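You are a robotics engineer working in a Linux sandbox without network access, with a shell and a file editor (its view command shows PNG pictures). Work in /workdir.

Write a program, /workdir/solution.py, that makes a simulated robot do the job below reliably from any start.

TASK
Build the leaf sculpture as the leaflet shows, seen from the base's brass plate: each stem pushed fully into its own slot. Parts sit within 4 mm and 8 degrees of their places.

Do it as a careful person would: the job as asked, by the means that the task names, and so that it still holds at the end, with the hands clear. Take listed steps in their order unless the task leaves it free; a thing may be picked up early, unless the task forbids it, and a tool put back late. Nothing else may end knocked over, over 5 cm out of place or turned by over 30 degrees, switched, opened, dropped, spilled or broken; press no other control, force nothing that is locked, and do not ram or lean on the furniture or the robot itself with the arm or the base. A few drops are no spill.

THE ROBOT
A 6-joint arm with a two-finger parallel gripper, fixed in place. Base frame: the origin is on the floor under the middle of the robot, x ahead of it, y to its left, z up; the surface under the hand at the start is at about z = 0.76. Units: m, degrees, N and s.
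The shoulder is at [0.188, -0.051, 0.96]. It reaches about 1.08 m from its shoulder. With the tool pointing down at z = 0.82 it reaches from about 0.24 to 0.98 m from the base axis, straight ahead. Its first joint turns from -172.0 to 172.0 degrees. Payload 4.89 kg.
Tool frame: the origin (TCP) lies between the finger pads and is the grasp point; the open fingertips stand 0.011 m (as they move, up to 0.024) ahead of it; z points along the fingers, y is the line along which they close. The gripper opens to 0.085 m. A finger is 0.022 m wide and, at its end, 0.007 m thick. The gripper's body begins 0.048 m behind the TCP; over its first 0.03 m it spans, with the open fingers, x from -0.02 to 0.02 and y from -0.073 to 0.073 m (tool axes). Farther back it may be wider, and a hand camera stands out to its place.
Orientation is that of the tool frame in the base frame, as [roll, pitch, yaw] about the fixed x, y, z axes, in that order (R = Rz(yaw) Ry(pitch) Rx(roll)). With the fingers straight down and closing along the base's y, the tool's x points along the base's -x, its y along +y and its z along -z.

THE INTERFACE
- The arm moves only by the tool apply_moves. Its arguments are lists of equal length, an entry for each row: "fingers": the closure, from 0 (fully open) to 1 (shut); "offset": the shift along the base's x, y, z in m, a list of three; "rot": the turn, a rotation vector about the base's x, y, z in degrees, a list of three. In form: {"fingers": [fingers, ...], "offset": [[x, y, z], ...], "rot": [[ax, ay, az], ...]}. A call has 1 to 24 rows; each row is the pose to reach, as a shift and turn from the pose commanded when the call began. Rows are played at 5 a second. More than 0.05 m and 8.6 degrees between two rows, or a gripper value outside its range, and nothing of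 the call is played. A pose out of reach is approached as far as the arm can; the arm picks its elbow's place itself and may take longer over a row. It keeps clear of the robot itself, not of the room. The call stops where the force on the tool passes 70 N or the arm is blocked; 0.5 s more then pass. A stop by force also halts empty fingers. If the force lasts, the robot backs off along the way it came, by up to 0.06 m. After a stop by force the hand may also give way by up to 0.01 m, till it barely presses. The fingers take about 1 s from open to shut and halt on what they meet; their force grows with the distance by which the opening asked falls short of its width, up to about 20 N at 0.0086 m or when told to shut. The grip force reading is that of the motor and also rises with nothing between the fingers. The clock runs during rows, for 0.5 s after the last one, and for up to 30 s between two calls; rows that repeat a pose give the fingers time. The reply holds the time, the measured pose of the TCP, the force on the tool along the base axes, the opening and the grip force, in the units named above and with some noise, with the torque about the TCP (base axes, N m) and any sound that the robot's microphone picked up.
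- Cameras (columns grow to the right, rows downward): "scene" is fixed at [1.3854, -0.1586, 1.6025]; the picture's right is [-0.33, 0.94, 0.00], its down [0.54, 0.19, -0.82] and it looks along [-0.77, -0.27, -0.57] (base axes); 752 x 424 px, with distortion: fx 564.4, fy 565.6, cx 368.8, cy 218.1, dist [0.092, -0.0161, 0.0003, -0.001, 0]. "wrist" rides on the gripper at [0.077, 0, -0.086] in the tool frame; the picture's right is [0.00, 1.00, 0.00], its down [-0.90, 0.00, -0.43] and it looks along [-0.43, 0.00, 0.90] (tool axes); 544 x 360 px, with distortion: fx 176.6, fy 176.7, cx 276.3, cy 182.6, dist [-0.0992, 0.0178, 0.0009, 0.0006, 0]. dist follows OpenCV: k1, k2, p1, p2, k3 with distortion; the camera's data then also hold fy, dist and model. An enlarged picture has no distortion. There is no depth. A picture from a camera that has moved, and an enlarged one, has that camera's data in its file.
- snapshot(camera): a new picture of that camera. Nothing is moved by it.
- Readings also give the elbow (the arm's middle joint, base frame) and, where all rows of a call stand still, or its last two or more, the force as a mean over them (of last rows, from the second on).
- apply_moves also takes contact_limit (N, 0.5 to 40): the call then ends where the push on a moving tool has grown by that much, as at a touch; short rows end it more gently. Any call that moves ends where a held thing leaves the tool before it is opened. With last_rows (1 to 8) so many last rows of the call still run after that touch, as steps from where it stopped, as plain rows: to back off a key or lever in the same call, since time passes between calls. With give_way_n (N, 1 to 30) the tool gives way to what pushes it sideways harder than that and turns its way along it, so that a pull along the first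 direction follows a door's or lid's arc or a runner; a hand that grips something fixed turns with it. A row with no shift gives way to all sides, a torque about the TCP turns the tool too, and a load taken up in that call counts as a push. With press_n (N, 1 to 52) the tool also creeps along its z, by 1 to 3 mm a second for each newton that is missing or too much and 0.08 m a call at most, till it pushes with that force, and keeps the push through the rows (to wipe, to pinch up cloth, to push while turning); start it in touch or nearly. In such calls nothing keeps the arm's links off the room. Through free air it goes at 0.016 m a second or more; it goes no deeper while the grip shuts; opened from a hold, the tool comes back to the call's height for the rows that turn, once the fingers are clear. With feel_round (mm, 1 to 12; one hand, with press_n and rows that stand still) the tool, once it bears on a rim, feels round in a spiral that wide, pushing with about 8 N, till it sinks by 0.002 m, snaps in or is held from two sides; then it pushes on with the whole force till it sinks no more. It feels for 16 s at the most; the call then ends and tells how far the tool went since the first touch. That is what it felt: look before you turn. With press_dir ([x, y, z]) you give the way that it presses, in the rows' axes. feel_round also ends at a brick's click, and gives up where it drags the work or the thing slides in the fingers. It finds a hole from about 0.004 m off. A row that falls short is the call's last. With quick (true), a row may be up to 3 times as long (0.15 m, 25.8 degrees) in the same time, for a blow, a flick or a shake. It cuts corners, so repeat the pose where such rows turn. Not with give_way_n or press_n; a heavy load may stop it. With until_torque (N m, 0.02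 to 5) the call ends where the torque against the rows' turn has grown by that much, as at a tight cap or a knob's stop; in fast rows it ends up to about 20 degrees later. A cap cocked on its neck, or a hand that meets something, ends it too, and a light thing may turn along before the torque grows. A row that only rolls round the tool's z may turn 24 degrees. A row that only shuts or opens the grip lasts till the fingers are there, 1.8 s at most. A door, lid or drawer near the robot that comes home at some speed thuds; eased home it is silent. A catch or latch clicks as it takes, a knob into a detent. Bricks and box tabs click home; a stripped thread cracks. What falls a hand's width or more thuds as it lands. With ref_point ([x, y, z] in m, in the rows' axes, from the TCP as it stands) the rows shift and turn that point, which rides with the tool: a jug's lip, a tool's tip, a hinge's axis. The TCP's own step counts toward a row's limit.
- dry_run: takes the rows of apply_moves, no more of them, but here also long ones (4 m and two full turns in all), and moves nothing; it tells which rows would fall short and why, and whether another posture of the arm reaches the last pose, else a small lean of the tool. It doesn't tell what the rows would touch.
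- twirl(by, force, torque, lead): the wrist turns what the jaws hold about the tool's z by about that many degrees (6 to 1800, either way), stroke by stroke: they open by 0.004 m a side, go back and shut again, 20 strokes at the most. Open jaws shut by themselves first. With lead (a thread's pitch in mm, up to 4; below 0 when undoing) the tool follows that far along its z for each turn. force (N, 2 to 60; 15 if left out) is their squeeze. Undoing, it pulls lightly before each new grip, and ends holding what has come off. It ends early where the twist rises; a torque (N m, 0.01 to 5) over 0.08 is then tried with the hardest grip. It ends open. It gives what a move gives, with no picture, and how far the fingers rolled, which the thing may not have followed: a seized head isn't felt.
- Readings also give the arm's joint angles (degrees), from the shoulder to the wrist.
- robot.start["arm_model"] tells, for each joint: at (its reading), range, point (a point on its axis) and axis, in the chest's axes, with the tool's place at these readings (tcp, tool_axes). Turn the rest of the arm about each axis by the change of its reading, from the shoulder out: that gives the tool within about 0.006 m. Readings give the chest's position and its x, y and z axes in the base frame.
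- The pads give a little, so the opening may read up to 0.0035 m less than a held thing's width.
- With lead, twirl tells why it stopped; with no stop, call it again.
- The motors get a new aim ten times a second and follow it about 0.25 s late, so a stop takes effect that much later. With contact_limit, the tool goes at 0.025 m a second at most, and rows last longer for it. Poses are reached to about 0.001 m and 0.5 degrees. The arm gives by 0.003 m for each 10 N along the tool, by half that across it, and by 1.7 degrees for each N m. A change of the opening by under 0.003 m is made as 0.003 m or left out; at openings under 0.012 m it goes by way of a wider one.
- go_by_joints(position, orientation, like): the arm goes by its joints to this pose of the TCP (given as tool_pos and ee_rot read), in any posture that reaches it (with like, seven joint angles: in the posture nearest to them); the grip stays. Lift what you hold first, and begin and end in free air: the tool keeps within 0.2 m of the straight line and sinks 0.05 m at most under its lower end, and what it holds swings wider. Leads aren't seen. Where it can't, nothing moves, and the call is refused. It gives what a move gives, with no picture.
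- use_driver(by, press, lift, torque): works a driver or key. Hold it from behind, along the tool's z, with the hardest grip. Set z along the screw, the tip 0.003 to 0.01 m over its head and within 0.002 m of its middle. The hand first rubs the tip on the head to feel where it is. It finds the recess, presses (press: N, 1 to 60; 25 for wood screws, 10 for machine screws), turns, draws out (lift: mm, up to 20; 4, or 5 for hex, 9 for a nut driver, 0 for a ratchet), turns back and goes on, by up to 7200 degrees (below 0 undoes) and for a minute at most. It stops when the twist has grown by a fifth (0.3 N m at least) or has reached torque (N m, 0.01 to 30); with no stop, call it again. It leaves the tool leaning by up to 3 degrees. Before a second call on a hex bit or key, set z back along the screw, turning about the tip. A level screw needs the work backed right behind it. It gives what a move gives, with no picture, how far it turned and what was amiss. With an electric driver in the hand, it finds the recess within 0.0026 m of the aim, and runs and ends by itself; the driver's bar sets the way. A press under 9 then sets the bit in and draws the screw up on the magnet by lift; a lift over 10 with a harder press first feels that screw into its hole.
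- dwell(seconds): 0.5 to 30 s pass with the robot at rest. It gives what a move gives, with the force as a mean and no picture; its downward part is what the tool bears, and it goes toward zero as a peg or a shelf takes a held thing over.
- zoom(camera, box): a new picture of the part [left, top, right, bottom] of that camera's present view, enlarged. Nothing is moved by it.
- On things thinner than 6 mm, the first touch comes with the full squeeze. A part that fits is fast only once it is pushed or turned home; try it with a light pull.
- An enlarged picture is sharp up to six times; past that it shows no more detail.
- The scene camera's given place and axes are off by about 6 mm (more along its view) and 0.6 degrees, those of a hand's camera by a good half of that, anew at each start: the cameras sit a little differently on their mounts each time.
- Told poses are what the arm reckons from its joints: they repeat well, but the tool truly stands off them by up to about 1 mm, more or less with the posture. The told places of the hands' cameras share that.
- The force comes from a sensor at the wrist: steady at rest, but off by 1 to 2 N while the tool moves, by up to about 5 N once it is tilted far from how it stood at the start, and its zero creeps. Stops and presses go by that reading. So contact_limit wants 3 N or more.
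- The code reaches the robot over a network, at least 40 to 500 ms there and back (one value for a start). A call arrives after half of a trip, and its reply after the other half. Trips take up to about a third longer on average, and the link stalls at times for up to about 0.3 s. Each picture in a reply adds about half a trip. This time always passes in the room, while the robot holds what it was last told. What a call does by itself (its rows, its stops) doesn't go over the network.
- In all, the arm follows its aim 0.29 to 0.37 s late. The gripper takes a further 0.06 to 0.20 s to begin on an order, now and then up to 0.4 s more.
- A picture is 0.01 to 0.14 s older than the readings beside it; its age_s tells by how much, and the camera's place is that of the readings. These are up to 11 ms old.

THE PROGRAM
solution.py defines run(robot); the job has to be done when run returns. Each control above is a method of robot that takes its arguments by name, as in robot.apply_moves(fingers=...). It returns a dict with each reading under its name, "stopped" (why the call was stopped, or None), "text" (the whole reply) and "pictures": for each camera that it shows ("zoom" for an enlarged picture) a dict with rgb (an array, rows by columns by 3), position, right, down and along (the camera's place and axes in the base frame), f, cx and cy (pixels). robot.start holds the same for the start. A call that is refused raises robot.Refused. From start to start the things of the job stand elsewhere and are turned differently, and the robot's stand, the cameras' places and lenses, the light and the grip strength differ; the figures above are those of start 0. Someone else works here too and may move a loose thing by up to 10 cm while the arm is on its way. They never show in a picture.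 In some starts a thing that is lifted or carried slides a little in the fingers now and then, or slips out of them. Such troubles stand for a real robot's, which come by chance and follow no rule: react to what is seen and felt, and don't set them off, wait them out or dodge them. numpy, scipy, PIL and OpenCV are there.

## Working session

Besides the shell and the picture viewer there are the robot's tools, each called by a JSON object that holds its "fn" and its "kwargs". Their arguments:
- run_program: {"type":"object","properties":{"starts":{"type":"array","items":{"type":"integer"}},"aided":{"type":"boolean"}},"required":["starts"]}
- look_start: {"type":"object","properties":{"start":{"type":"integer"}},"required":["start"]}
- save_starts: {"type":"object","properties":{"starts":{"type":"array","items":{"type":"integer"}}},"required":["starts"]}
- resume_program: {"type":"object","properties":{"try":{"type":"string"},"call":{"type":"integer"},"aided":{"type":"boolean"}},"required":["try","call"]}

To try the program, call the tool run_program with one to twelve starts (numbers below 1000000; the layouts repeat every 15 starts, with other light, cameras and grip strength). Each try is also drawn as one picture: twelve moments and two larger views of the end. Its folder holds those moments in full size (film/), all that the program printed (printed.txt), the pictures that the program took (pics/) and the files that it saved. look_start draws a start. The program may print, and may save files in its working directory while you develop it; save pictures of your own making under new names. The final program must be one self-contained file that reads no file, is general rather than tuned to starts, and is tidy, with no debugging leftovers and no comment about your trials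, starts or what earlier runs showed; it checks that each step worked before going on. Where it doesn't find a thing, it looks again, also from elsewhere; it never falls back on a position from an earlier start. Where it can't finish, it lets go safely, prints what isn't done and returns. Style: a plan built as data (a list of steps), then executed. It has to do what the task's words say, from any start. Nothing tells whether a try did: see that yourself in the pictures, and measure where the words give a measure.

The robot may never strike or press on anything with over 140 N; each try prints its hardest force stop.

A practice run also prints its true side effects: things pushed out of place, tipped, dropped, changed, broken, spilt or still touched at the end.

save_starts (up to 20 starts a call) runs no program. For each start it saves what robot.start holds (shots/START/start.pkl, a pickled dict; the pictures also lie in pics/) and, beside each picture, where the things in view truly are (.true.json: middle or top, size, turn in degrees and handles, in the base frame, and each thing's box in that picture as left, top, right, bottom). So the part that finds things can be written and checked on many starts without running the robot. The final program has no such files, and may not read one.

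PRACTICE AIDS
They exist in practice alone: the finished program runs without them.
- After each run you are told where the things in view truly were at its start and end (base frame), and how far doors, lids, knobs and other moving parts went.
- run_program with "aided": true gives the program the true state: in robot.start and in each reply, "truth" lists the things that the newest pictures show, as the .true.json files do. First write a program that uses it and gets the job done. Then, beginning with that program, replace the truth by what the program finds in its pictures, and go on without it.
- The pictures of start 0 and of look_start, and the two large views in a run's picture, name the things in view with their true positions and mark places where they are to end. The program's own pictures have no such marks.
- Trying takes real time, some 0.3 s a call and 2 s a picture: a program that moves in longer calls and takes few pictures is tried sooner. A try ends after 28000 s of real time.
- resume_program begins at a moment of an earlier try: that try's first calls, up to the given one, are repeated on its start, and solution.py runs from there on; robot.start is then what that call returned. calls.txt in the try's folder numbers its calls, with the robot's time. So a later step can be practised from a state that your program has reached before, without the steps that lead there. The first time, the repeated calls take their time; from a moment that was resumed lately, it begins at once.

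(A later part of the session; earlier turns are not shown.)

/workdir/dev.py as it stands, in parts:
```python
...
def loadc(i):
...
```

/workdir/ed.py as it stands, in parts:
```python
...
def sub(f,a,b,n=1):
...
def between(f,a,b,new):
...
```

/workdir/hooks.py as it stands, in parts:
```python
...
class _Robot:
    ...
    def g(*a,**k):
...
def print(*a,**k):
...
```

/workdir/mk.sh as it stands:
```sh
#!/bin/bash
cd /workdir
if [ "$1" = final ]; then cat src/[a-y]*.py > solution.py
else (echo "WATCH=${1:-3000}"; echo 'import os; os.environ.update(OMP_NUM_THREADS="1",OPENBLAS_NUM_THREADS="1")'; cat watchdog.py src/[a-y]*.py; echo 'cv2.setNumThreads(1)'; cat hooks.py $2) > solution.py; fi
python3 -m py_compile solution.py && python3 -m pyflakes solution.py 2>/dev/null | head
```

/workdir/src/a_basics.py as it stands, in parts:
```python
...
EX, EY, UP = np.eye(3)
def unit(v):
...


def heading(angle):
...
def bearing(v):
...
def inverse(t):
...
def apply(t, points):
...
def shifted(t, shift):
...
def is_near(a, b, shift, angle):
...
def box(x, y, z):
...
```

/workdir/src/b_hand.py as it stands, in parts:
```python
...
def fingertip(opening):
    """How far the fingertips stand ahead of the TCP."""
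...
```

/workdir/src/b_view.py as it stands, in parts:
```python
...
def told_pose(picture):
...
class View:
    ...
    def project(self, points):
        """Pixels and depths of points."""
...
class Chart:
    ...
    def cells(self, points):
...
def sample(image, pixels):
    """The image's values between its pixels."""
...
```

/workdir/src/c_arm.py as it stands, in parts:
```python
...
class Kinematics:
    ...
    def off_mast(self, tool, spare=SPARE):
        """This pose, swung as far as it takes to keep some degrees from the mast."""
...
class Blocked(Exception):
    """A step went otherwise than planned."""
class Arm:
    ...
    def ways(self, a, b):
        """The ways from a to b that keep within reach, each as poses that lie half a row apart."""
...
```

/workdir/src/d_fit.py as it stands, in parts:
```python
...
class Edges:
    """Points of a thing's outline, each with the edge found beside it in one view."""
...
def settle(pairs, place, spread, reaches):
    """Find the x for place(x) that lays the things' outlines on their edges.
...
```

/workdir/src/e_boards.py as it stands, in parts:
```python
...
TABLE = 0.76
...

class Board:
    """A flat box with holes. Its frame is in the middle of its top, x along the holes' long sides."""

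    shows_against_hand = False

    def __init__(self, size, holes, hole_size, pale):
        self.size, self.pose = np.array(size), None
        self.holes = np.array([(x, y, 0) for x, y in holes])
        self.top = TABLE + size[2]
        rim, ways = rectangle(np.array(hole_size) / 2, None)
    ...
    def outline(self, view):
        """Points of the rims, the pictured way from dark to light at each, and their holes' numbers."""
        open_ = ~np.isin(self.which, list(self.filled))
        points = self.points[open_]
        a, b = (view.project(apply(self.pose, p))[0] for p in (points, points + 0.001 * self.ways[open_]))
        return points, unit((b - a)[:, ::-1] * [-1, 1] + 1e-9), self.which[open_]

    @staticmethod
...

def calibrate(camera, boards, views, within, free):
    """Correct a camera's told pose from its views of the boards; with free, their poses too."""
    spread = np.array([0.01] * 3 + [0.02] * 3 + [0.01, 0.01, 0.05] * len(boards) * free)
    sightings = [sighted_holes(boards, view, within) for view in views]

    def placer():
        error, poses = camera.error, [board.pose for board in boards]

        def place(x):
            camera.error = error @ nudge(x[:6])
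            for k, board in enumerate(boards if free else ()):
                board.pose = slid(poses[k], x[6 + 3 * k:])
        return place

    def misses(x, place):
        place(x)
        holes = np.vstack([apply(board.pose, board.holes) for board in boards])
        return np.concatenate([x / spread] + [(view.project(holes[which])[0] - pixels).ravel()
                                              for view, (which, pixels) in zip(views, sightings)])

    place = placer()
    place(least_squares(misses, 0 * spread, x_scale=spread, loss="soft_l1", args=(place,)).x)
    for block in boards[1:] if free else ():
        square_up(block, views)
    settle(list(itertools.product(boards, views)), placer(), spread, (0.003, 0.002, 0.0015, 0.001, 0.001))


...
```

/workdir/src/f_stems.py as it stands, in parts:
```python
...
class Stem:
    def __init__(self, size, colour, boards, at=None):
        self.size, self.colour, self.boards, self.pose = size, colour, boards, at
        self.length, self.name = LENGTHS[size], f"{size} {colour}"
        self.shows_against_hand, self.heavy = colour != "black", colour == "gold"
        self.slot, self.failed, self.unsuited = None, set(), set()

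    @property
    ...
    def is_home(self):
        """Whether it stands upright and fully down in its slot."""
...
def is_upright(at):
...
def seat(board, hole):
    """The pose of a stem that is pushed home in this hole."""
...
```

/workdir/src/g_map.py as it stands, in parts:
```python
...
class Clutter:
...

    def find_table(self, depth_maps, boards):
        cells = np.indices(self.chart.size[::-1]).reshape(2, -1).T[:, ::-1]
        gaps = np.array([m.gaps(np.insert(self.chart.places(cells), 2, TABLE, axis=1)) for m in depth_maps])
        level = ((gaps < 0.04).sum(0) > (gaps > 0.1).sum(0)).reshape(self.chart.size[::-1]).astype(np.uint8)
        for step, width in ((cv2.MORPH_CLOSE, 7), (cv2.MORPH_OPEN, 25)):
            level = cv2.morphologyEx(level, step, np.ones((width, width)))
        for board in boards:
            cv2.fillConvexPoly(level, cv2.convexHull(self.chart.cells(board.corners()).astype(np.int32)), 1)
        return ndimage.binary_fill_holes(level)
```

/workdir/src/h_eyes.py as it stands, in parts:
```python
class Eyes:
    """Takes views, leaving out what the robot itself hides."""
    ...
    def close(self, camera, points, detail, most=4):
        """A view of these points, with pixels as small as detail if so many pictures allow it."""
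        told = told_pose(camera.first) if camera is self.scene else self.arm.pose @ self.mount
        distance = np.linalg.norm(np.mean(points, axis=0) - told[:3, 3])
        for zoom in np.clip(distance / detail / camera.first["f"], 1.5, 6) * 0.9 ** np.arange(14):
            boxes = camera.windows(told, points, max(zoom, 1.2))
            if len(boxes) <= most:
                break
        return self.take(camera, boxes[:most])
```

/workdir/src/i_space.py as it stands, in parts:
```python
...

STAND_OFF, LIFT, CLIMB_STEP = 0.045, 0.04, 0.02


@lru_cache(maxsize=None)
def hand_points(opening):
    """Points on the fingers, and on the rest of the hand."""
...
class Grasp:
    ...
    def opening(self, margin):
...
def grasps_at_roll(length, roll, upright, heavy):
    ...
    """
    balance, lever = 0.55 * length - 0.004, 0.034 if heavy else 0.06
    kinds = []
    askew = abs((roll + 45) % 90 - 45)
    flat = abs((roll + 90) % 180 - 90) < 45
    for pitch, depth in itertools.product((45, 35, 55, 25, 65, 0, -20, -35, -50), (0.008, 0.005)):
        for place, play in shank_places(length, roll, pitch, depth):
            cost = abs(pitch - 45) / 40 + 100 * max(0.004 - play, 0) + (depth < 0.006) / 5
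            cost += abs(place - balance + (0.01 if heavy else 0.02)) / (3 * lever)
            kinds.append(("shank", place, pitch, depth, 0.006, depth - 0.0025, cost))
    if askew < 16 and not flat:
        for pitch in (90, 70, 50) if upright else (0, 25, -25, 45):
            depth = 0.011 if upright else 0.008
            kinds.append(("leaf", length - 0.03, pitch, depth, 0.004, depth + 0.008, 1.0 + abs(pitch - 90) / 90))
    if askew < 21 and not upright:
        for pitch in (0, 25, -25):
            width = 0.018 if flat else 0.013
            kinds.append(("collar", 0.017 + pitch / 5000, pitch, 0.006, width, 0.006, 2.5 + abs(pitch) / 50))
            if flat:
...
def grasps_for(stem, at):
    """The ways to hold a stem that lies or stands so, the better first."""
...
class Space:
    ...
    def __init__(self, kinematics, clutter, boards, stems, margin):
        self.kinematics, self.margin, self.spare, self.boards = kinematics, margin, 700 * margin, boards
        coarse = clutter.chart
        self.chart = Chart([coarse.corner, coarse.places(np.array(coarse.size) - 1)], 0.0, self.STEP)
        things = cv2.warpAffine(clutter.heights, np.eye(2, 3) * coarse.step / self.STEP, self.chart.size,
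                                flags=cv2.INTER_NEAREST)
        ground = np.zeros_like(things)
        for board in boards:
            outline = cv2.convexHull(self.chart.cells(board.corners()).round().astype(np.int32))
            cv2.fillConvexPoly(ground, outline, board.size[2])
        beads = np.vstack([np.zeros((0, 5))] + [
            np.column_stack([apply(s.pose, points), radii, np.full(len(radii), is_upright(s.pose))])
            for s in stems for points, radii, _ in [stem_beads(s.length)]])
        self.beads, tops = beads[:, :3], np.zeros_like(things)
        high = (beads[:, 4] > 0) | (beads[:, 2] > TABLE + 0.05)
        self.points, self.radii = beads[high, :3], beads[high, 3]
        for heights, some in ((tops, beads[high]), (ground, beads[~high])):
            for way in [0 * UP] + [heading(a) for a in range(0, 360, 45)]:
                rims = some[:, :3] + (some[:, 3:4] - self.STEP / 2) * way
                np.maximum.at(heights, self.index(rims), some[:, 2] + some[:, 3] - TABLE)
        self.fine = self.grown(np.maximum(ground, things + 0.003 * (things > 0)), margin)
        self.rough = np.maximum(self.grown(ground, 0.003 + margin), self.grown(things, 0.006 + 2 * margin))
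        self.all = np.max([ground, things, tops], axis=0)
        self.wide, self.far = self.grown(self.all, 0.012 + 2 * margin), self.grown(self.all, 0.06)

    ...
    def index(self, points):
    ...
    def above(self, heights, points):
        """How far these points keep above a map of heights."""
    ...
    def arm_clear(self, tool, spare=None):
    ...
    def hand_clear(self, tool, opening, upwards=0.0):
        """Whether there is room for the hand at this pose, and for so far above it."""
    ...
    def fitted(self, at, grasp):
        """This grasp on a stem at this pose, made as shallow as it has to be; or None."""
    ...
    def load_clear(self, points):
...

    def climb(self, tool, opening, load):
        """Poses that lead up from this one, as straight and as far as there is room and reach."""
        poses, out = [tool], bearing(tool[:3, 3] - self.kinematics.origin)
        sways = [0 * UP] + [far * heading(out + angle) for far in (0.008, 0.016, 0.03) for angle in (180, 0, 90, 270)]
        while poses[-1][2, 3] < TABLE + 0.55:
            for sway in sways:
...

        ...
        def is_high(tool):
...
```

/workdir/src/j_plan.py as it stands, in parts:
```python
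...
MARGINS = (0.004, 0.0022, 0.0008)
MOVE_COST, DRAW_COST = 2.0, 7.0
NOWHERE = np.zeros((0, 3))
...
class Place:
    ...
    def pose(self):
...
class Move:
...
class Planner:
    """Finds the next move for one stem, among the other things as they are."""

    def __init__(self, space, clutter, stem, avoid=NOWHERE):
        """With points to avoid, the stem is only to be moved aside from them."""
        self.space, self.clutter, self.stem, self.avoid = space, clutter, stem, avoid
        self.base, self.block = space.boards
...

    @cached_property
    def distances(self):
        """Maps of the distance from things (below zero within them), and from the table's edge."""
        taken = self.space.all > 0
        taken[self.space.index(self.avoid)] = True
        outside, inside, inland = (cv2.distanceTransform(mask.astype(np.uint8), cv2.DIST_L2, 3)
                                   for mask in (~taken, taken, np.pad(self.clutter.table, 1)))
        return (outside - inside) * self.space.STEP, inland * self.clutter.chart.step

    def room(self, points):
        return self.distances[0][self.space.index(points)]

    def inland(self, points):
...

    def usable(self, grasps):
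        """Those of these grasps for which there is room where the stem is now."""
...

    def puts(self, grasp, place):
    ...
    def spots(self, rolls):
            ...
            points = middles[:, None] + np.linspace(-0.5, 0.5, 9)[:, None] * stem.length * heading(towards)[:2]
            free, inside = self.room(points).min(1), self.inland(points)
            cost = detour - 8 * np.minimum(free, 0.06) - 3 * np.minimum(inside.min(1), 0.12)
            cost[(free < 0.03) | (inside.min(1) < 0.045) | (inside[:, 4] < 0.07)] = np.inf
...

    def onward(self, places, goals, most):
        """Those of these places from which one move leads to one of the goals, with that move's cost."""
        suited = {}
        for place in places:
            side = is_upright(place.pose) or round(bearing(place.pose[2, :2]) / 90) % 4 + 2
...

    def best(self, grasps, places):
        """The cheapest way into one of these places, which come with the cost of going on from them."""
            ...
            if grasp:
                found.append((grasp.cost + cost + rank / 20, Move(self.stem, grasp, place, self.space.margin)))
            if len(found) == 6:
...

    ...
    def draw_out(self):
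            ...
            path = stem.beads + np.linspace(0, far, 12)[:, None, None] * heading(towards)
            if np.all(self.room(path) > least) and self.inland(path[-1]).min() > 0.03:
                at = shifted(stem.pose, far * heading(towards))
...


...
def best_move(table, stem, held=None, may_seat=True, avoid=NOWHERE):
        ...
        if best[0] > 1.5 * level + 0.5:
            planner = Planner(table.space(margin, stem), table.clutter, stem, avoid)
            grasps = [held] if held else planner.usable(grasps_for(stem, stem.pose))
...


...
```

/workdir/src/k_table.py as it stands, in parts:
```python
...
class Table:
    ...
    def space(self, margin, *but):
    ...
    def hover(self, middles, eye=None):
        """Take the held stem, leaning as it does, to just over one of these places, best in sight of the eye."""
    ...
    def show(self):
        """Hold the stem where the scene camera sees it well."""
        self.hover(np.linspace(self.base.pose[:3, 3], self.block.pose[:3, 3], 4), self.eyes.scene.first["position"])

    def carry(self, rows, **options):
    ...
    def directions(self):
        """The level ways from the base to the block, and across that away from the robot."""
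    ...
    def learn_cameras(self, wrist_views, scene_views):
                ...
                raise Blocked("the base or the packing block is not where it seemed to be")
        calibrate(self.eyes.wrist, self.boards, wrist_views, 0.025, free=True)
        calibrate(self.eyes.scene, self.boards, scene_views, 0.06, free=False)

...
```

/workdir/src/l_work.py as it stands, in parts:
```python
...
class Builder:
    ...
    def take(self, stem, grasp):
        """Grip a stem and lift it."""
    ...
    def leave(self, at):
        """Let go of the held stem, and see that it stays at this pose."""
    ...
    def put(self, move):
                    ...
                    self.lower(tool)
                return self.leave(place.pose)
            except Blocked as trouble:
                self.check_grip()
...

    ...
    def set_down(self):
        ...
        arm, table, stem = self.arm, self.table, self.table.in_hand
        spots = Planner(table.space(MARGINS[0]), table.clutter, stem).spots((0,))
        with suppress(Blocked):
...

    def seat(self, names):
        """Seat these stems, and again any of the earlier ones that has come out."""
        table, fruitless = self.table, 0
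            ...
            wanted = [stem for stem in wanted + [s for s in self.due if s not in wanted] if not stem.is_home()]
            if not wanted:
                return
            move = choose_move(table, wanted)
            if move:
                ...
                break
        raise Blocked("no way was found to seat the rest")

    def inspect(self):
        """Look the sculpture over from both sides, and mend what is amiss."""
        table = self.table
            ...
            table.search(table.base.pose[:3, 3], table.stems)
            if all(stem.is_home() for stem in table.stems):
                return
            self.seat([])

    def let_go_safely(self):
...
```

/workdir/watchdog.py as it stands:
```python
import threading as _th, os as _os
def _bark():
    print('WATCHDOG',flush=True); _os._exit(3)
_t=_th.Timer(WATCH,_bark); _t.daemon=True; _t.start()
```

```bash
cd /workdir; export OMP_NUM_THREADS=1 OPENBLAS_NUM_THREADS=1; sed -n '/^def agreement/,/^def register/p' src/e_boards.py | head -14; python - <<'EOF'
exec(open('t_pad.py').read().split("if __name__")[0])
np.set_printoptions(linewidth=200,suppress=True)
A=[]
for i in range(15):
    d=loadc(i); st=d['start']; tool=pose(st['tool_pos'],Rotation.from_euler('xyz',st['ee_rot'],degrees=True).as_matrix()); mount=inverse(tool)@told_pose(st['pictures']['wrist'])
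    W=[v for v in d['views'] if v.camera.name=='wrist']; B=d['base'],d['block']; row=[]
    for mode in (0,1):
        if mode:
            for v in W: v.told=v.tool@mount
        calibrate(d['cams']['wrist'],B,W,.025,True)
        T=d['T']['sculpture base']
        m=[]
        for v in W:
            for b in B:
                e=Edges(b,v,0.0015); m+=list(e.misses()[e.weight>.5])
        row+=[np.linalg.norm(B[0].pose[:2,3]-T['centre'][:2])*1e3,1e3*np.median(np.abs(m))]
    A.append(row)
print(np.round(A,2).T, np.mean(A,0))
EOF
```

```text
def agreement(thing, views, within):
    """How many points of its outline lie on edges in these views, and how many could be seen."""
    edges = [Edges(thing, view, 3 * within) for view in views]
    return sum(e.hits(within).sum() for e in edges), sum(len(e.weight) for e in edges)


def register(board, views, reaches, play):
[[0.61 0.27 0.61 0.91 1.75 0.65 0.56 0.54 0.66 0.62 0.45 0.18 0.07 0.6  1.02]
 [0.18 0.16 0.15 0.22 0.2  0.2  0.18 0.19 0.2  0.22 0.2  0.14 0.17 0.24 0.19]
 [0.88 0.52 1.12 0.65 0.26 1.02 0.44 0.61 0.35 0.35 0.64 0.34 0.39 0.49 0.07]
 [0.19 0.16 0.18 0.24 0.21 0.22 0.21 0.2  0.23 0.17 0.23 0.18 0.22 0.27 0.27]] [0.63346226 0.18810334 0.54273763 0.21245481]
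```

```bash
cd /workdir; export OMP_NUM_THREADS=1 OPENBLAS_NUM_THREADS=1; cp -r src src_bak_1330; cat ed.py; cat > e2.py <<'EOF'
from ed import *
sub('e_boards','''def calibrate(camera, boards, views, within, free):
    """Correct a camera's told pose from its views of the boards; with free, their poses too."""
''','''class Fingertips:
    """The tips and inner edges of the open fingers, as the hand's camera sees them."""

    shows_against_hand, contrast = False, staticmethod(Board.contrast)

    def __init__(self, tool, opening):
        side, tip = opening / 2 + 0.0004, fingertip(opening)
        inner = box(np.linspace(-0.001, 0.005, 6), (-side, side), (tip,))
        ends = box((0.0085,), (-side - 0.003, -side - 0.0015, side + 0.0015, side + 0.003), (tip - 0.0009,))
        self.pose, self.points = tool, np.vstack([inner, ends])
        self.ways = np.vstack([np.sign(inner[:, 1:2]) * -EX, [-EY] * len(ends)])

    def outline(self, view):
        return self.points, pictured_normals(view, self.pose, self.points, self.ways), np.zeros(len(self.points))


def calibrate(camera, boards, views, within, free, landmarks=()):
    """Correct a camera's told pose from its views of the boards; with free, their poses too.

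    The landmarks are further pairs of a thing whose pose is known and a view of it.
    """
''')
sub('e_boards','''    settle(list(itertools.product(boards, views)), placer(), spread, (0.003, 0.002, 0.0015, 0.001, 0.001))''',
'''    settle([*itertools.product(boards, views), *landmarks], placer(), spread, (0.003, 0.002, 0.0015, 0.001, 0.001))''')
sub('e_boards','''        points = self.points[open_]
        a, b = (view.project(apply(self.pose, p))[0] for p in (points, points + 0.001 * self.ways[open_]))
        return points, unit((b - a)[:, ::-1] * [-1, 1] + 1e-9), self.which[open_]
''','''        points = self.points[open_]
        return points, pictured_normals(view, self.pose, points, self.ways[open_]), self.which[open_]
''')
sub('e_boards','''class Board:
''','''def pictured_normals(view, at, points, ways):
    """The pictured ways across the edges that run these ways through these points of a thing."""
    a, b = (view.project(apply(at, p))[0] for p in (points, points + 0.001 * ways))
    return unit((b - a)[:, ::-1] * [-1, 1] + 1e-9)


class Board:
''')
sub('h_eyes','''        return self.take(camera, boxes[:most])
''','''        view = self.take(camera, boxes[:most])
        view.told = told
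        return view

    def fingertips(self, views):
        """Take the hand camera's told mount from these views of it, and pair each with the fingertips in it."""
        mount = np.mean([inverse(view.hand[0]) @ view.told for view in views], axis=0)
        self.mount, pairs = pose(mount[:3, 3], Rotation.from_matrix(mount[:3, :3]).as_matrix()), []
        for view in map(copy.copy, views):
            view.clear = view.framed
            pairs.append((Fingertips(view.told @ inverse(self.mount), view.hand[1]), view))
        return pairs
''')
sub('k_table','''        calibrate(self.eyes.wrist, self.boards, wrist_views, 0.025, free=True)''','''        calibrate(self.eyes.wrist, self.boards, wrist_views, 0.025, free=True, landmarks=self.eyes.fingertips(wrist_views))''')
EOF
python e2.py; cat > t_pad2.py <<'EOF'
exec(open('dev2.py').read())
np.set_printoptions(linewidth=200,suppress=True)
A=[]
for i in range(15):
    d=loadc(i); W=[v for v in d['S'] if v.camera.name=='wrist']; B=d['base'],d['block']; row=[]
    for v in W: v.hand=v.tool,round(v.opening,3); v.framed=np.ones_like(v.clear)
    E=Eyes.__new__(Eyes); L=E.fingertips(W)
    for lm in ((),L):
        d['cams']['wrist'].error=np.eye(4)
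        calibrate(d['cams']['wrist'],B,W,.025,True,lm)
        T=d['T']['sculpture base']; m=[]
        for v in W:
            for b in B:
                e=Edges(b,v,0.0015); m+=list(e.misses()[e.weight>.5])
        P=np.median([Edges(*p,0.002).misses() for p in L],0)*1e3; l,r,t=np.median(P[0:12:2]),np.median(P[1:12:2]),np.median(P[12:])
        row+=[np.linalg.norm(B[0].pose[:2,3]-T['centre'][:2])*1e3,1e3*np.median(np.abs(m)),(l-r)/2,(l+r)/2,t]
    A.append(row)
print(np.round(A,2).T); print(np.mean(A,0).round(2))
EOF
python t_pad2.py
```

```text
import os
def _f(f):
    for g in ('src/'+f+'.py','src/'+f,f):
        if os.path.exists(g): return g
    raise FileNotFoundError(f)
def sub(f,a,b,n=1):
    f=_f(f); s=open(f).read(); assert s.count(a)>=1,(f,a); open(f,'w').write(s.replace(a,b,n))
def between(f,a,b,new):
    f=_f(f); s=open(f).read(); i=s.index(a); j=s.index(b,i) if b else len(s); open(f,'w').write(s[:i]+new+s[j:])
[[ 0.86  0.17  0.85  1.3   2.18  1.12  0.37  0.69  0.44  0.63  0.47  0.14  0.24  0.34  1.54]
 [ 0.21  0.17  0.15  0.22  0.22  0.2   0.17  0.21  0.2   0.2   0.21  0.15  0.16  0.23  0.18]
 [ 0.27 -0.25 -0.34 -0.26  0.7  -0.42  0.12 -0.75  0.16 -0.81  0.05 -0.39  0.57 -0.38  0.14]
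 [ 0.49  0.01  0.15  0.32 -0.26  0.59  0.07 -0.52  0.32  0.2   0.19  0.16  0.19 -0.51 -0.01]
 [-0.33 -0.    0.04  0.41 -0.7   0.32 -0.64 -0.76 -0.22 -0.28  0.23  0.05 -0.57 -0.94  0.16]
 [ 0.34  0.12  0.85  0.93  2.05  0.78  0.38  1.23  0.51  0.79  0.68  0.28  0.49  0.44  1.52]
 [ 0.22  0.17  0.15  0.23  0.25  0.22  0.18  0.23  0.21  0.21  0.21  0.15  0.19  0.25  0.18]
 [ 0.06 -0.02 -0.04 -0.06  0.03 -0.02  0.   -0.1   0.04 -0.05 -0.01 -0.1   0.07 -0.01  0.03]
 [ 0.14  0.02  0.06  0.11 -0.02  0.14  0.05 -0.16  0.07  0.04  0.03  0.1   0.15 -0.13 -0.01]
 [-0.09  0.06  0.07  0.1  -0.14 -0.02 -0.23 -0.16 -0.07  0.02  0.05 -0.02 -0.03 -0.38  0.07]]
[ 0.76  0.19 -0.11  0.09 -0.22  0.76  0.2  -0.01  0.04 -0.05]
```

```bash
cd /workdir; export OMP_NUM_THREADS=1 OPENBLAS_NUM_THREADS=1; cat > e2.py <<'EOF'
from ed import *
sub('g_map','''    def find_table(self''','''    @cached_property
    def edge_distances(self):
        inside, outside = (cv2.distanceTransform(np.pad(mask, 1, constant_values=beyond).astype(np.uint8), cv2.DIST_L2, 3)
                           for mask, beyond in ((self.table, 0), (~self.table, 1)))
        return (inside - outside) * self.STEP

    def inland(self, points):
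        """How far these points lie within the table's edge."""
        return sample(self.edge_distances, self.chart.cells(points) + 1)

    def find_table(self''')
between('j_plan','''    @cached_property
    def distances''','''    def usable''','''    @cached_property
    def distances(self):
        taken = self.space.all > 0
        taken[self.space.index(self.avoid)] = True
        outside, inside = (cv2.distanceTransform(mask.astype(np.uint8), cv2.DIST_L2, 3) for mask in (~taken, taken))
        return (outside - inside) * self.space.STEP

    def room(self, points):
        """How far these points lie from things, seen from above; below zero within them."""
        return self.distances[self.space.index(points)]

''')
sub('j_plan','self.inland(points)','self.clutter.inland(points)')
sub('j_plan','self.inland(path[-1])','self.clutter.inland(path[-1])')
sub('j_plan','3 * np.minimum(inside.min(1), 0.12)','5 * np.minimum(inside.min(1), INLAND)')
sub('j_plan','''    def __init__(self, space, clutter, stem, avoid=NOWHERE):''','''    def __init__(self, space, stem, avoid=NOWHERE):''')
sub('j_plan','''self.space, self.clutter, self.stem, self.avoid = space, clutter, stem, avoid''','''self.space, self.clutter, self.stem, self.avoid = space, space.clutter, stem, avoid''')
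sub('j_plan','Planner(table.space(margin, stem), table.clutter, stem, avoid)','Planner(table.space(margin, stem), stem, avoid)')
sub('l_work','Planner(table.space(MARGINS[0]), table.clutter, stem)','Planner(table.space(MARGINS[0]), stem)')
between('j_plan','''        suited = {}
''','''    def best(''','''        def leads_on(grasp):
            return grasp and any(self.puts(grasp, goal) for goal in goals)

        suited = {}
        for place in places:
            side = is_upright(place.pose) or round(bearing(place.pose[2, :2]) / 90) % 4 + 2
            if side not in suited:
                suited[side] = list(itertools.islice(filter(leads_on, grasps_for(self.stem, place.pose)), most))
            grasp = next(filter(leads_on, (self.space.fitted(place.pose, g) for g in suited[side])), None)
            if grasp:
                yield place, grasp.cost

''')
sub('j_plan','''                found.append((grasp.cost + cost + rank / 20, Move(self.stem, grasp, place, self.space.margin)))''',
'''                cost += grasp.cost + rank / 20 + MOVE_COST * self.stem.detours.count(place.board)
                found.append((cost, Move(self.stem, grasp, place, self.space.margin)))''')
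sub('f_stems','''        self.slot, self.failed, self.unsuited = None, set(), set()
''','''        self.slot = None
        self.failed = set()  # grasps that did not work where it is now
        self.unsuited = set()  # manners of holding it that did not get it into a hole
        self.detours = []  # where it has been put on its way: in the block, or None for on the table
''')
sub('l_work','''                return self.leave(place.pose)
''','''                stem.detours += [place.board] * (place.board is not table.base)
                return self.leave(place.pose)
''')
sub('i_space','''STAND_OFF, LIFT, CLIMB_STEP = 0.045, 0.04, 0.02
''','''STAND_OFF, LIFT, CLIMB_STEP = 0.045, 0.04, 0.02
INLAND = 0.13  # how far within the table's edge a stem is best carried
''')
sub('i_space','''            cost += abs(place - balance + (0.01 if heavy else 0.02)) / (3 * lever)
''','''            cost += abs(place - balance + (0.01 if heavy else 0.02)) / (3 * lever)
            cost += 60 * max(abs(place - balance) - 0.6 * lever, 0)
''')
sub('i_space','''        self.kinematics, self.margin, self.spare, self.boards = kinematics, margin, 700 * margin, boards
''','''        self.kinematics, self.clutter, self.boards = kinematics, clutter, boards
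        self.margin, self.spare = margin, 700 * margin
''')
between('i_space','''    def climb(''','','''    def is_high(self, tool, body):
        """Whether these points in the tool's frame are well above all that is near them."""
        return self.above(self.wide, apply(tool, body)) > 0.008 + 2 * self.margin

    def shortfall(self, tool, load):
        """How much nearer to the table's edge a load is than it should be."""
        return max(INLAND - self.clutter.inland(apply(tool, load)).min(), 0) if len(load) else 0

    def inward_steps(self, tool, body, load):
        """Steps up and in from the table's edge that are free for a load, the better first."""
        shortfall = self.shortfall(tool, load)
        if shortfall < 0.015 or not self.is_high(tool, body):
            return []
        steps = [0.036 * heading(angle) + CLIMB_STEP * UP for angle in range(0, 360, 30)]
        gains = [shortfall - self.shortfall(shifted(tool, step), load) for step in steps]
        return [steps[k] for k in np.argsort(gains)[::-1] if gains[k] > 0.014
                and all(self.is_high(shifted(tool, share * steps[k]), body) for share in (0.5, 1))]

    def climb(self, tool, opening, load):
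        """Poses that lead up from this one as far as there is room and reach: straight, or with a load inwards."""
        poses, out = [tool], bearing(tool[:3, 3] - self.kinematics.origin)
        body = np.vstack([*hand_points(opening), load])
        steps = [CLIMB_STEP * UP] + [far * heading(out + angle) + CLIMB_STEP * UP
                                     for far in (0.008, 0.016, 0.03) for angle in (180, 0, 90, 270)]
        while poses[-1][2, 3] < TABLE + 0.55:
            for step in self.inward_steps(poses[-1], body, load) + steps:
                higher = self.kinematics.off_mast(shifted(poses[-1], step), self.spare)
                plumb = not len(load) or np.linalg.norm((higher - tool)[:2, 3]) < 0.003
                if (is_near(higher, poses[-1], Arm.ROW_SHIFT, Arm.ROW_TURN) and self.hand_clear(higher, opening)
                        and (plumb or self.load_clear(apply(higher, load)))):
                    poses.append(higher)
                    break
            else:
                break
        return poses

    def route(self, arm, a, b, opening, load):
        """The poses up from a and across, and those down to b, with these points in the hand; or None."""
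        body = np.vstack([*hand_points(opening), load])
        climbs = [self.climb(end, opening, load) for end in (a, b)]
        top = max(climb[-1][2, 3] for climb in climbs)
        least = max(end[2, 3] + 0.6 * self.shortfall(end, load) for end in (a, b))
        for z in np.arange(min(least, top), top + 0.01, CLIMB_STEP):
            up, down = ([step for step in climb if step[2, 3] < z + CLIMB_STEP / 2] for climb in climbs)
            if self.is_high(up[-1], body) and self.is_high(down[-1], body):
                for rows in arm.ways(up[-1], down[-1]):
                    if all(self.is_high(row, body) for row in rows) and all(self.arm_clear(row, 0.0) for row in rows[1:-1]):
                        return up[1:] + up[-1:] + rows[1::2] + down[-1:], down[-2::-1]
        return None


''')
sub('k_table','''        self.hover(np.linspace(self.base.pose[:3, 3], self.block.pose[:3, 3], 4), self.eyes.scene.first["position"])
''','''        line = np.linspace(self.base.pose[:3, 3], self.block.pose[:3, 3], 4)
        line += np.maximum(INLAND + 0.03 - self.clutter.inland(line), 0)[:, None] * self.directions()[1]
        self.hover(line, self.eyes.scene.first["position"])
''')
sub('l_work','''            else:
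                break
        raise Blocked("no way was found to seat the rest")
''','''            else:
                break
        print(f"No way was found to seat: {', '.join(stem.name for stem in wanted)}")
''')
sub('l_work','''            if all(stem.is_home() for stem in table.stems):
                return
            self.seat([])
''','''            if all(stem.is_home() for stem in table.stems) or not self.seat([]):
                return
''')
sub('l_work','''            if not wanted:
                return
''','''            if not wanted:
                return True
''')
sub('l_work','''{', '.join(stem.name for stem in wanted)}")
''','''{', '.join(stem.name for stem in wanted)}")
        return False
''')
sub('l_work','''"""Seat these stems, and again any of the earlier ones that has come out."""''','''"""Seat these stems, and any of the earlier ones that is not in its slot; tells whether all are."""''')
EOF
python e2.py; cat t_plan2.py
```

```text
exec(open('t_plan.py').read().split("if __name__")[0])
def table_of(i):
    K,c,B,st=world(i); t=Table.__new__(Table); t.arm=Arm.__new__(Arm); t.arm.kinematics=K; t.clutter=c; t.boards=t.base,t.block=B; t.in_hand=None
    t.stems=[Stem(s.size,s.colour,B,s.pose) for s in st]
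    for s in t.stems: s.slot=SLOTS.index(s.name)
    return t
if __name__=='__main__':
  for i in map(int,sys.argv[1:]):
    t=table_of(i); t0=time.time(); out=[]; here=t.arm.kinematics.nearby(pose([.4,-.5,1.08],axes(-UP,EY))); n=0
    def go(goal,o,load=np.zeros((0,3))):
        global here
        for k,m in enumerate(MARGINS):
            r=t.space(m).route(t.arm,here,goal,o,load)
            if r: break
        r=r and r[0]+r[1]
        if r: assert all(is_near(p,q,.05,8.6) for p,q in zip([here]+r,r)),'step'
        here=goal
        if not r: out.append('**NOROUTE**')
        elif k: out.append('r%d'%k)
    for _,names in PLAN[1:4]:
        w=[s for s in t.stems if s.name in names]
        for it in range(12):
            w=[s for s in w if not s.is_home()]
            if not w: break
            mv=choose_move(t,w)
            if mv is None:
                out.append(f'**STUCK {[s.name for s in w]}**')
                for s in w: s.pose=seat(t.base,s.slot)
                break
            s=mv.stem; w.sort(key=lambda x:x is not s); g=mv.grasp.key; n+=1
            kind='lay' if mv.place.board is None else 'SLOT' if mv.place.board is t.base else 'hole'
            out.append(f"{s.size[0]}{s.colour[:2]}:{kind}:{g[0][:2]}{g[3]}{'f' if g[4]<0 else ''}m{MARGINS.index(mv.margin)}")
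            o=mv.grasp.opening(mv.margin); T=s.pose@mv.grasp.tool; go(T@pose(-STAND_OFF*UP),o); t.in_hand=s; here=shifted(T,LIFT*UP)
            T=mv.place.pose@mv.grasp.tool; go(shifted(T,(.041 if mv.place.board else .028)*UP),mv.grasp.width,apply(inverse(mv.grasp.tool),stem_beads(s.length)[0])); t.in_hand=None; here=T@pose(-STAND_OFF*UP)
            s.pose=mv.place.pose
        out.append('|')
    print(i,n,' '.join(out),'%.0fs'%(time.time()-t0),flush=True)
```

```bash
cd /workdir; export OMP_NUM_THREADS=1 OPENBLAS_NUM_THREADS=1; cat > e2.py <<'EOF'
from ed import *
sub('i_space','''        top = max(climb[-1][2, 3] for climb in climbs)
        least = max(end[2, 3] + 0.6 * self.shortfall(end, load) for end in (a, b))
        for z in np.arange(min(least, top), top + 0.01, CLIMB_STEP):
''','''        heights = np.arange(max(a[2, 3], b[2, 3]), max(climb[-1][2, 3] for climb in climbs) + 0.01, CLIMB_STEP)
        inland = max(end[2, 3] + 0.55 * self.shortfall(end, load) for end in (a, b))
        for z in sorted(heights, key=lambda height: height < inland - CLIMB_STEP / 2):
''')
sub('t_plan2.py','''            s.pose=mv.place.pose
''','''            s.pose=mv.place.pose; s.detours+=[mv.place.board]*(kind!='SLOT')
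''')
sub('t_plan2.py','''        here=goal
''','''        if r and len(load): out[-1]+='(%d)'%sum(t.clutter.inland(apply(p,load)).mean()<.07 for p in r)
        here=goal
''')
sub('t_plan2.py','''            o=mv.grasp.opening(mv.margin);''','''            if g[0]=='press': s.pose=mv.place.pose; continue
            o=mv.grasp.opening(mv.margin);''')
EOF
python e2.py; (timeout 570 python t_plan2.py 0 1 2 3 4 5 6 > v/p1.txt 2>&1 &) ; timeout 570 python t_plan2.py 8 9 10 11 12 13 14 > v/p2.txt 2>&1; sleep 5; cat v/p1.txt v/p2.txt
```

```text
0 15 sgr:SLOT:sh45fm1(1) sbl:lay:fl0m0(0) sbl:SLOT:sh45m0(0) tbl:lay:sh0m0(0) sgo:lay:sh-35m0(0) sgo:SLOT:sh45m0(0) | mgo:lay:sh0m0(0) mgo:SLOT:sh45m0(0) mgr:SLOT:sh45m0(0) mbl:SLOT:sh45m0(1) | tgr:hole:sh25m1(0) tgr:SLOT:le90m0(0) tbl:SLOT:le45m0(0) tgo:lay:fl0fm0(0) tgo:SLOT:le45m0(0) | 53s
1 15 sgo:SLOT:sh45m1(0) sgr:lay:sh-35m0(0) sgr:SLOT:sh45m0(0) sbl:lay:fl0m0(0) sbl:SLOT:sh45m0(0) | mgo:lay:sh-20m0(0) mgo:SLOT:sh45m0(0) mgr:SLOT:sh35fm1(1) mbl:lay:sh0m0(0) mbl:SLOT:sh45m0(0) | tgo:SLOT:sh25m1(0) tgr:lay:sh-20m0(0) tgr:SLOT:sh45m0(0) tbl:lay:fl0m0(0) tbl:SLOT:sh45m0(0) | 41s
2 15 sgo:lay:co0m0(0) sgo:SLOT:sh45m0(0) sbl:lay:fl0fm0(0) sbl:SLOT:sh45m0(0) mbl:lay:sh0m0(0) sgr:lay:sh-35m0(0) sgr:SLOT:sh55m0(0) | mbl:SLOT:sh45m2(0) mgo:lay:sh0m2(0) mgo:hole:sh45m0(0) mgo:SLOT:sh45m0(0) mgr:lay:fl0m0(1) mgr:SLOT:sh45m0(0) | tgr:SLOT:sh45m0(0) tbl:SLOT:sh35fm0(0) | 56s
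3 14 sgo:SLOT:le90m0(0) sgr:lay:co-25m0(0) sgr:SLOT:sh45m0(0) sbl:lay:fl0m0(0) sbl:SLOT:sh45m0(0) | mgo:SLOT:sh45m0(0) mgr:lay:sh0m0(0) mgr:SLOT:sh45fm0(0) mbl:SLOT:sh55m0(0) | tbl:SLOT:sh25fm0(1) tgr:lay:sh0m2(0) tgr:SLOT:sh25fm0(0) tgo:lay:fl0m0(0) tgo:SLOT:sh45fm0(0) | 31s
4 16 sbl:lay:sh-35m0(0) sbl:SLOT:sh45m0(0) sgr:lay:sh-35m0(0) sgr:SLOT:sh45fm0(0) sgo:lay:ed-25m0(1) sgo:SLOT:sh45m0(0) | mgo:SLOT:sh45m0(0) mgr:lay:sh-35m0(0) mgr:SLOT:sh45m0(0) mbl:lay:fl0m2(0) mbl:hole:sh45m0(0) mbl:SLOT:le70m0(0) | tgo:SLOT:sh25fm0(0) tgr:SLOT:sh25fm0(0) tbl:lay:sh0m0(0) tbl:SLOT:sh45m0(0) | 53s
5 15 sgo:SLOT:le45m0(0) sgr:lay:fl0m0(0) sgr:SLOT:sh45m0(0) sbl:lay:pr15m0 sbl:lay:co-25m0(0) sbl:SLOT:sh45m0(0) | mgo:SLOT:sh25fm0(3) mgr:lay:sh0m0(0) mgr:SLOT:sh45m0(0) mbl:SLOT:sh45m0(0) | tgo:lay:sh0m0(0) tgo:SLOT:sh45m0(0) tbl:SLOT:le90m0(0) tgr:lay:fl0m0(0) tgr:SLOT:sh45m0(0) | 37s
6 16 sgo:lay:sh-35m0(0) sgo:SLOT:sh45m0(0) sbl:SLOT:sh45m2(2) sgr:lay:fl0m0(1) sgr:SLOT:sh45m0(0) | mgo:SLOT:sh35fm0(0) mgr:lay:co0m0(0) mgr:SLOT:sh45m0(0) mbl:lay:sh0m0(0) mbl:SLOT:sh45m0(0) | tgr:lay:sh0m0(0) tgr:SLOT:sh45m0(0) tbl:lay:fl0m0(0) tbl:SLOT:sh45m0(0) tgo:lay:fl0m0(0) tgo:SLOT:sh45m0(0) | 42s
8 14 sbl:SLOT:sh45m0(1) sgr:lay:co0m0(0) sgr:SLOT:sh45fm0(0) mgr:lay:sh0m0(0) sgo:lay:sh-35m0(0) sgo:SLOT:sh45m0(1) | mgo:SLOT:sh25m0(4) mgr:SLOT:sh45m0(1) mbl:lay:sh-35m2(0) mbl:hole:sh45m0(0) mbl:SLOT:le90m0(3) | tgo:SLOT:sh55m0(0) tgr:SLOT:sh35m2(0) r1 tbl:SLOT:sh25fm0(1) | 44s
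9 14 sbl:SLOT:le45m0(0) sgr:lay:fl0m0(0) sgr:SLOT:sh45m0(0) sgo:lay:fl0m0(0) sgo:SLOT:sh45m0(0) | mgr:SLOT:sh35m0(0) mbl:SLOT:le70m0(0) mgo:lay:sh25m2(1) mgo:SLOT:sh45m2(0) | tgo:lay:sh-20m1(0) tgo:SLOT:sh45fm0(0) tgr:lay:sh-20m0(0) tgr:SLOT:sh45m0(0) tbl:SLOT:sh25fm0(0) | 50s
10 16 sbl:lay:co-25m1(0) sbl:SLOT:sh45m0(0) mbl:lay:sh-20m0(0) sgr:lay:sh-50m0(0) sgr:SLOT:sh45m0(0) sgo:lay:pr0m0 sgo:lay:co0m2(0) sgo:hole:sh45m0(0) sgo:SLOT:le70m0(0) | mgo:SLOT:sh35m0(2) mgr:SLOT:sh45m0(0) mbl:SLOT:sh45m0(0) | tgo:SLOT:sh45m0(0) tgr:SLOT:sh45m0(0) tbl:lay:sh0m0(0) tbl:SLOT:le45m0(0) | 52s
11 16 sbl:lay:sh-35m0(0) sbl:SLOT:sh45m0(0) mbl:lay:sh25m0(0) sgo:lay:fl0m0(0) sgo:SLOT:sh45m0(0) sgr:lay:fl0m0(0) sgr:SLOT:sh45fm0(0) | mgo:SLOT:sh25m0(1) mbl:hole:sh45m0(0) mbl:SLOT:le90m0(0) tbl:lay:sh45m0(0) mgr:SLOT:sh35m0(1) | tgo:SLOT:sh55m0(0) tgr:lay:sh0m0(0) tgr:SLOT:sh45fm0(0) tbl:SLOT:sh55m0(0) | 51s
12 16 sgr:lay:co-25m0(1) sgr:SLOT:sh45m0(0) sbl:lay:fl0m0(0) sbl:SLOT:sh45m0(0) sgo:lay:fl0m0(2) sgo:SLOT:sh45m0(0) | mgr:SLOT:sh25m0(0) mbl:SLOT:sh0fm0(0) mgo:lay:fl0m0(0) mgo:SLOT:sh55m0(0) | tbl:lay:sh0m0(0) tbl:SLOT:sh45m0(0) tgr:lay:fl0m0(0) tgr:SLOT:sh45m0(0) tgo:lay:fl0m0(0) tgo:SLOT:sh45fm0(0) | 57s
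13 15 sgo:lay:sh-35m0(0) sgo:SLOT:sh45m0(0) sbl:SLOT:sh45m0(0) sgr:lay:fl0m0(1) sgr:SLOT:sh45m0(0) | mgo:SLOT:sh0fm2(0) mgr:lay:co25m0(0) mgr:SLOT:sh45m0(0) mbl:lay:sh25m1(0) mbl:SLOT:sh55m1(5) | tgo:lay:sh0m0(0) tgo:SLOT:le45m0(0) tgr:lay:sh-20m0(0) tgr:SLOT:sh45m0(0) tbl:SLOT:sh45m0(0) | 37s
14 15 sgr:lay:sh-35m0(0) sgr:SLOT:sh45m0(0) sbl:lay:fl0m0(1) sbl:SLOT:sh55m0(0) tgr:lay:sh25m0(0) sgo:SLOT:sh55m0(1) | mgo:SLOT:sh45m0(0) mgr:SLOT:le25m0(0) mbl:lay:sh0m2(0) mbl:SLOT:sh45m2(0) | tgr:SLOT:sh25fm0(0) tbl:lay:sh0m0(0) tbl:SLOT:sh45fm0(0) tgo:lay:fl0m0(0) tgo:SLOT:sh45fm0(0) | 37s
```

```bash
cd /workdir; ./mk.sh 5000
```

```text
(no output)
```

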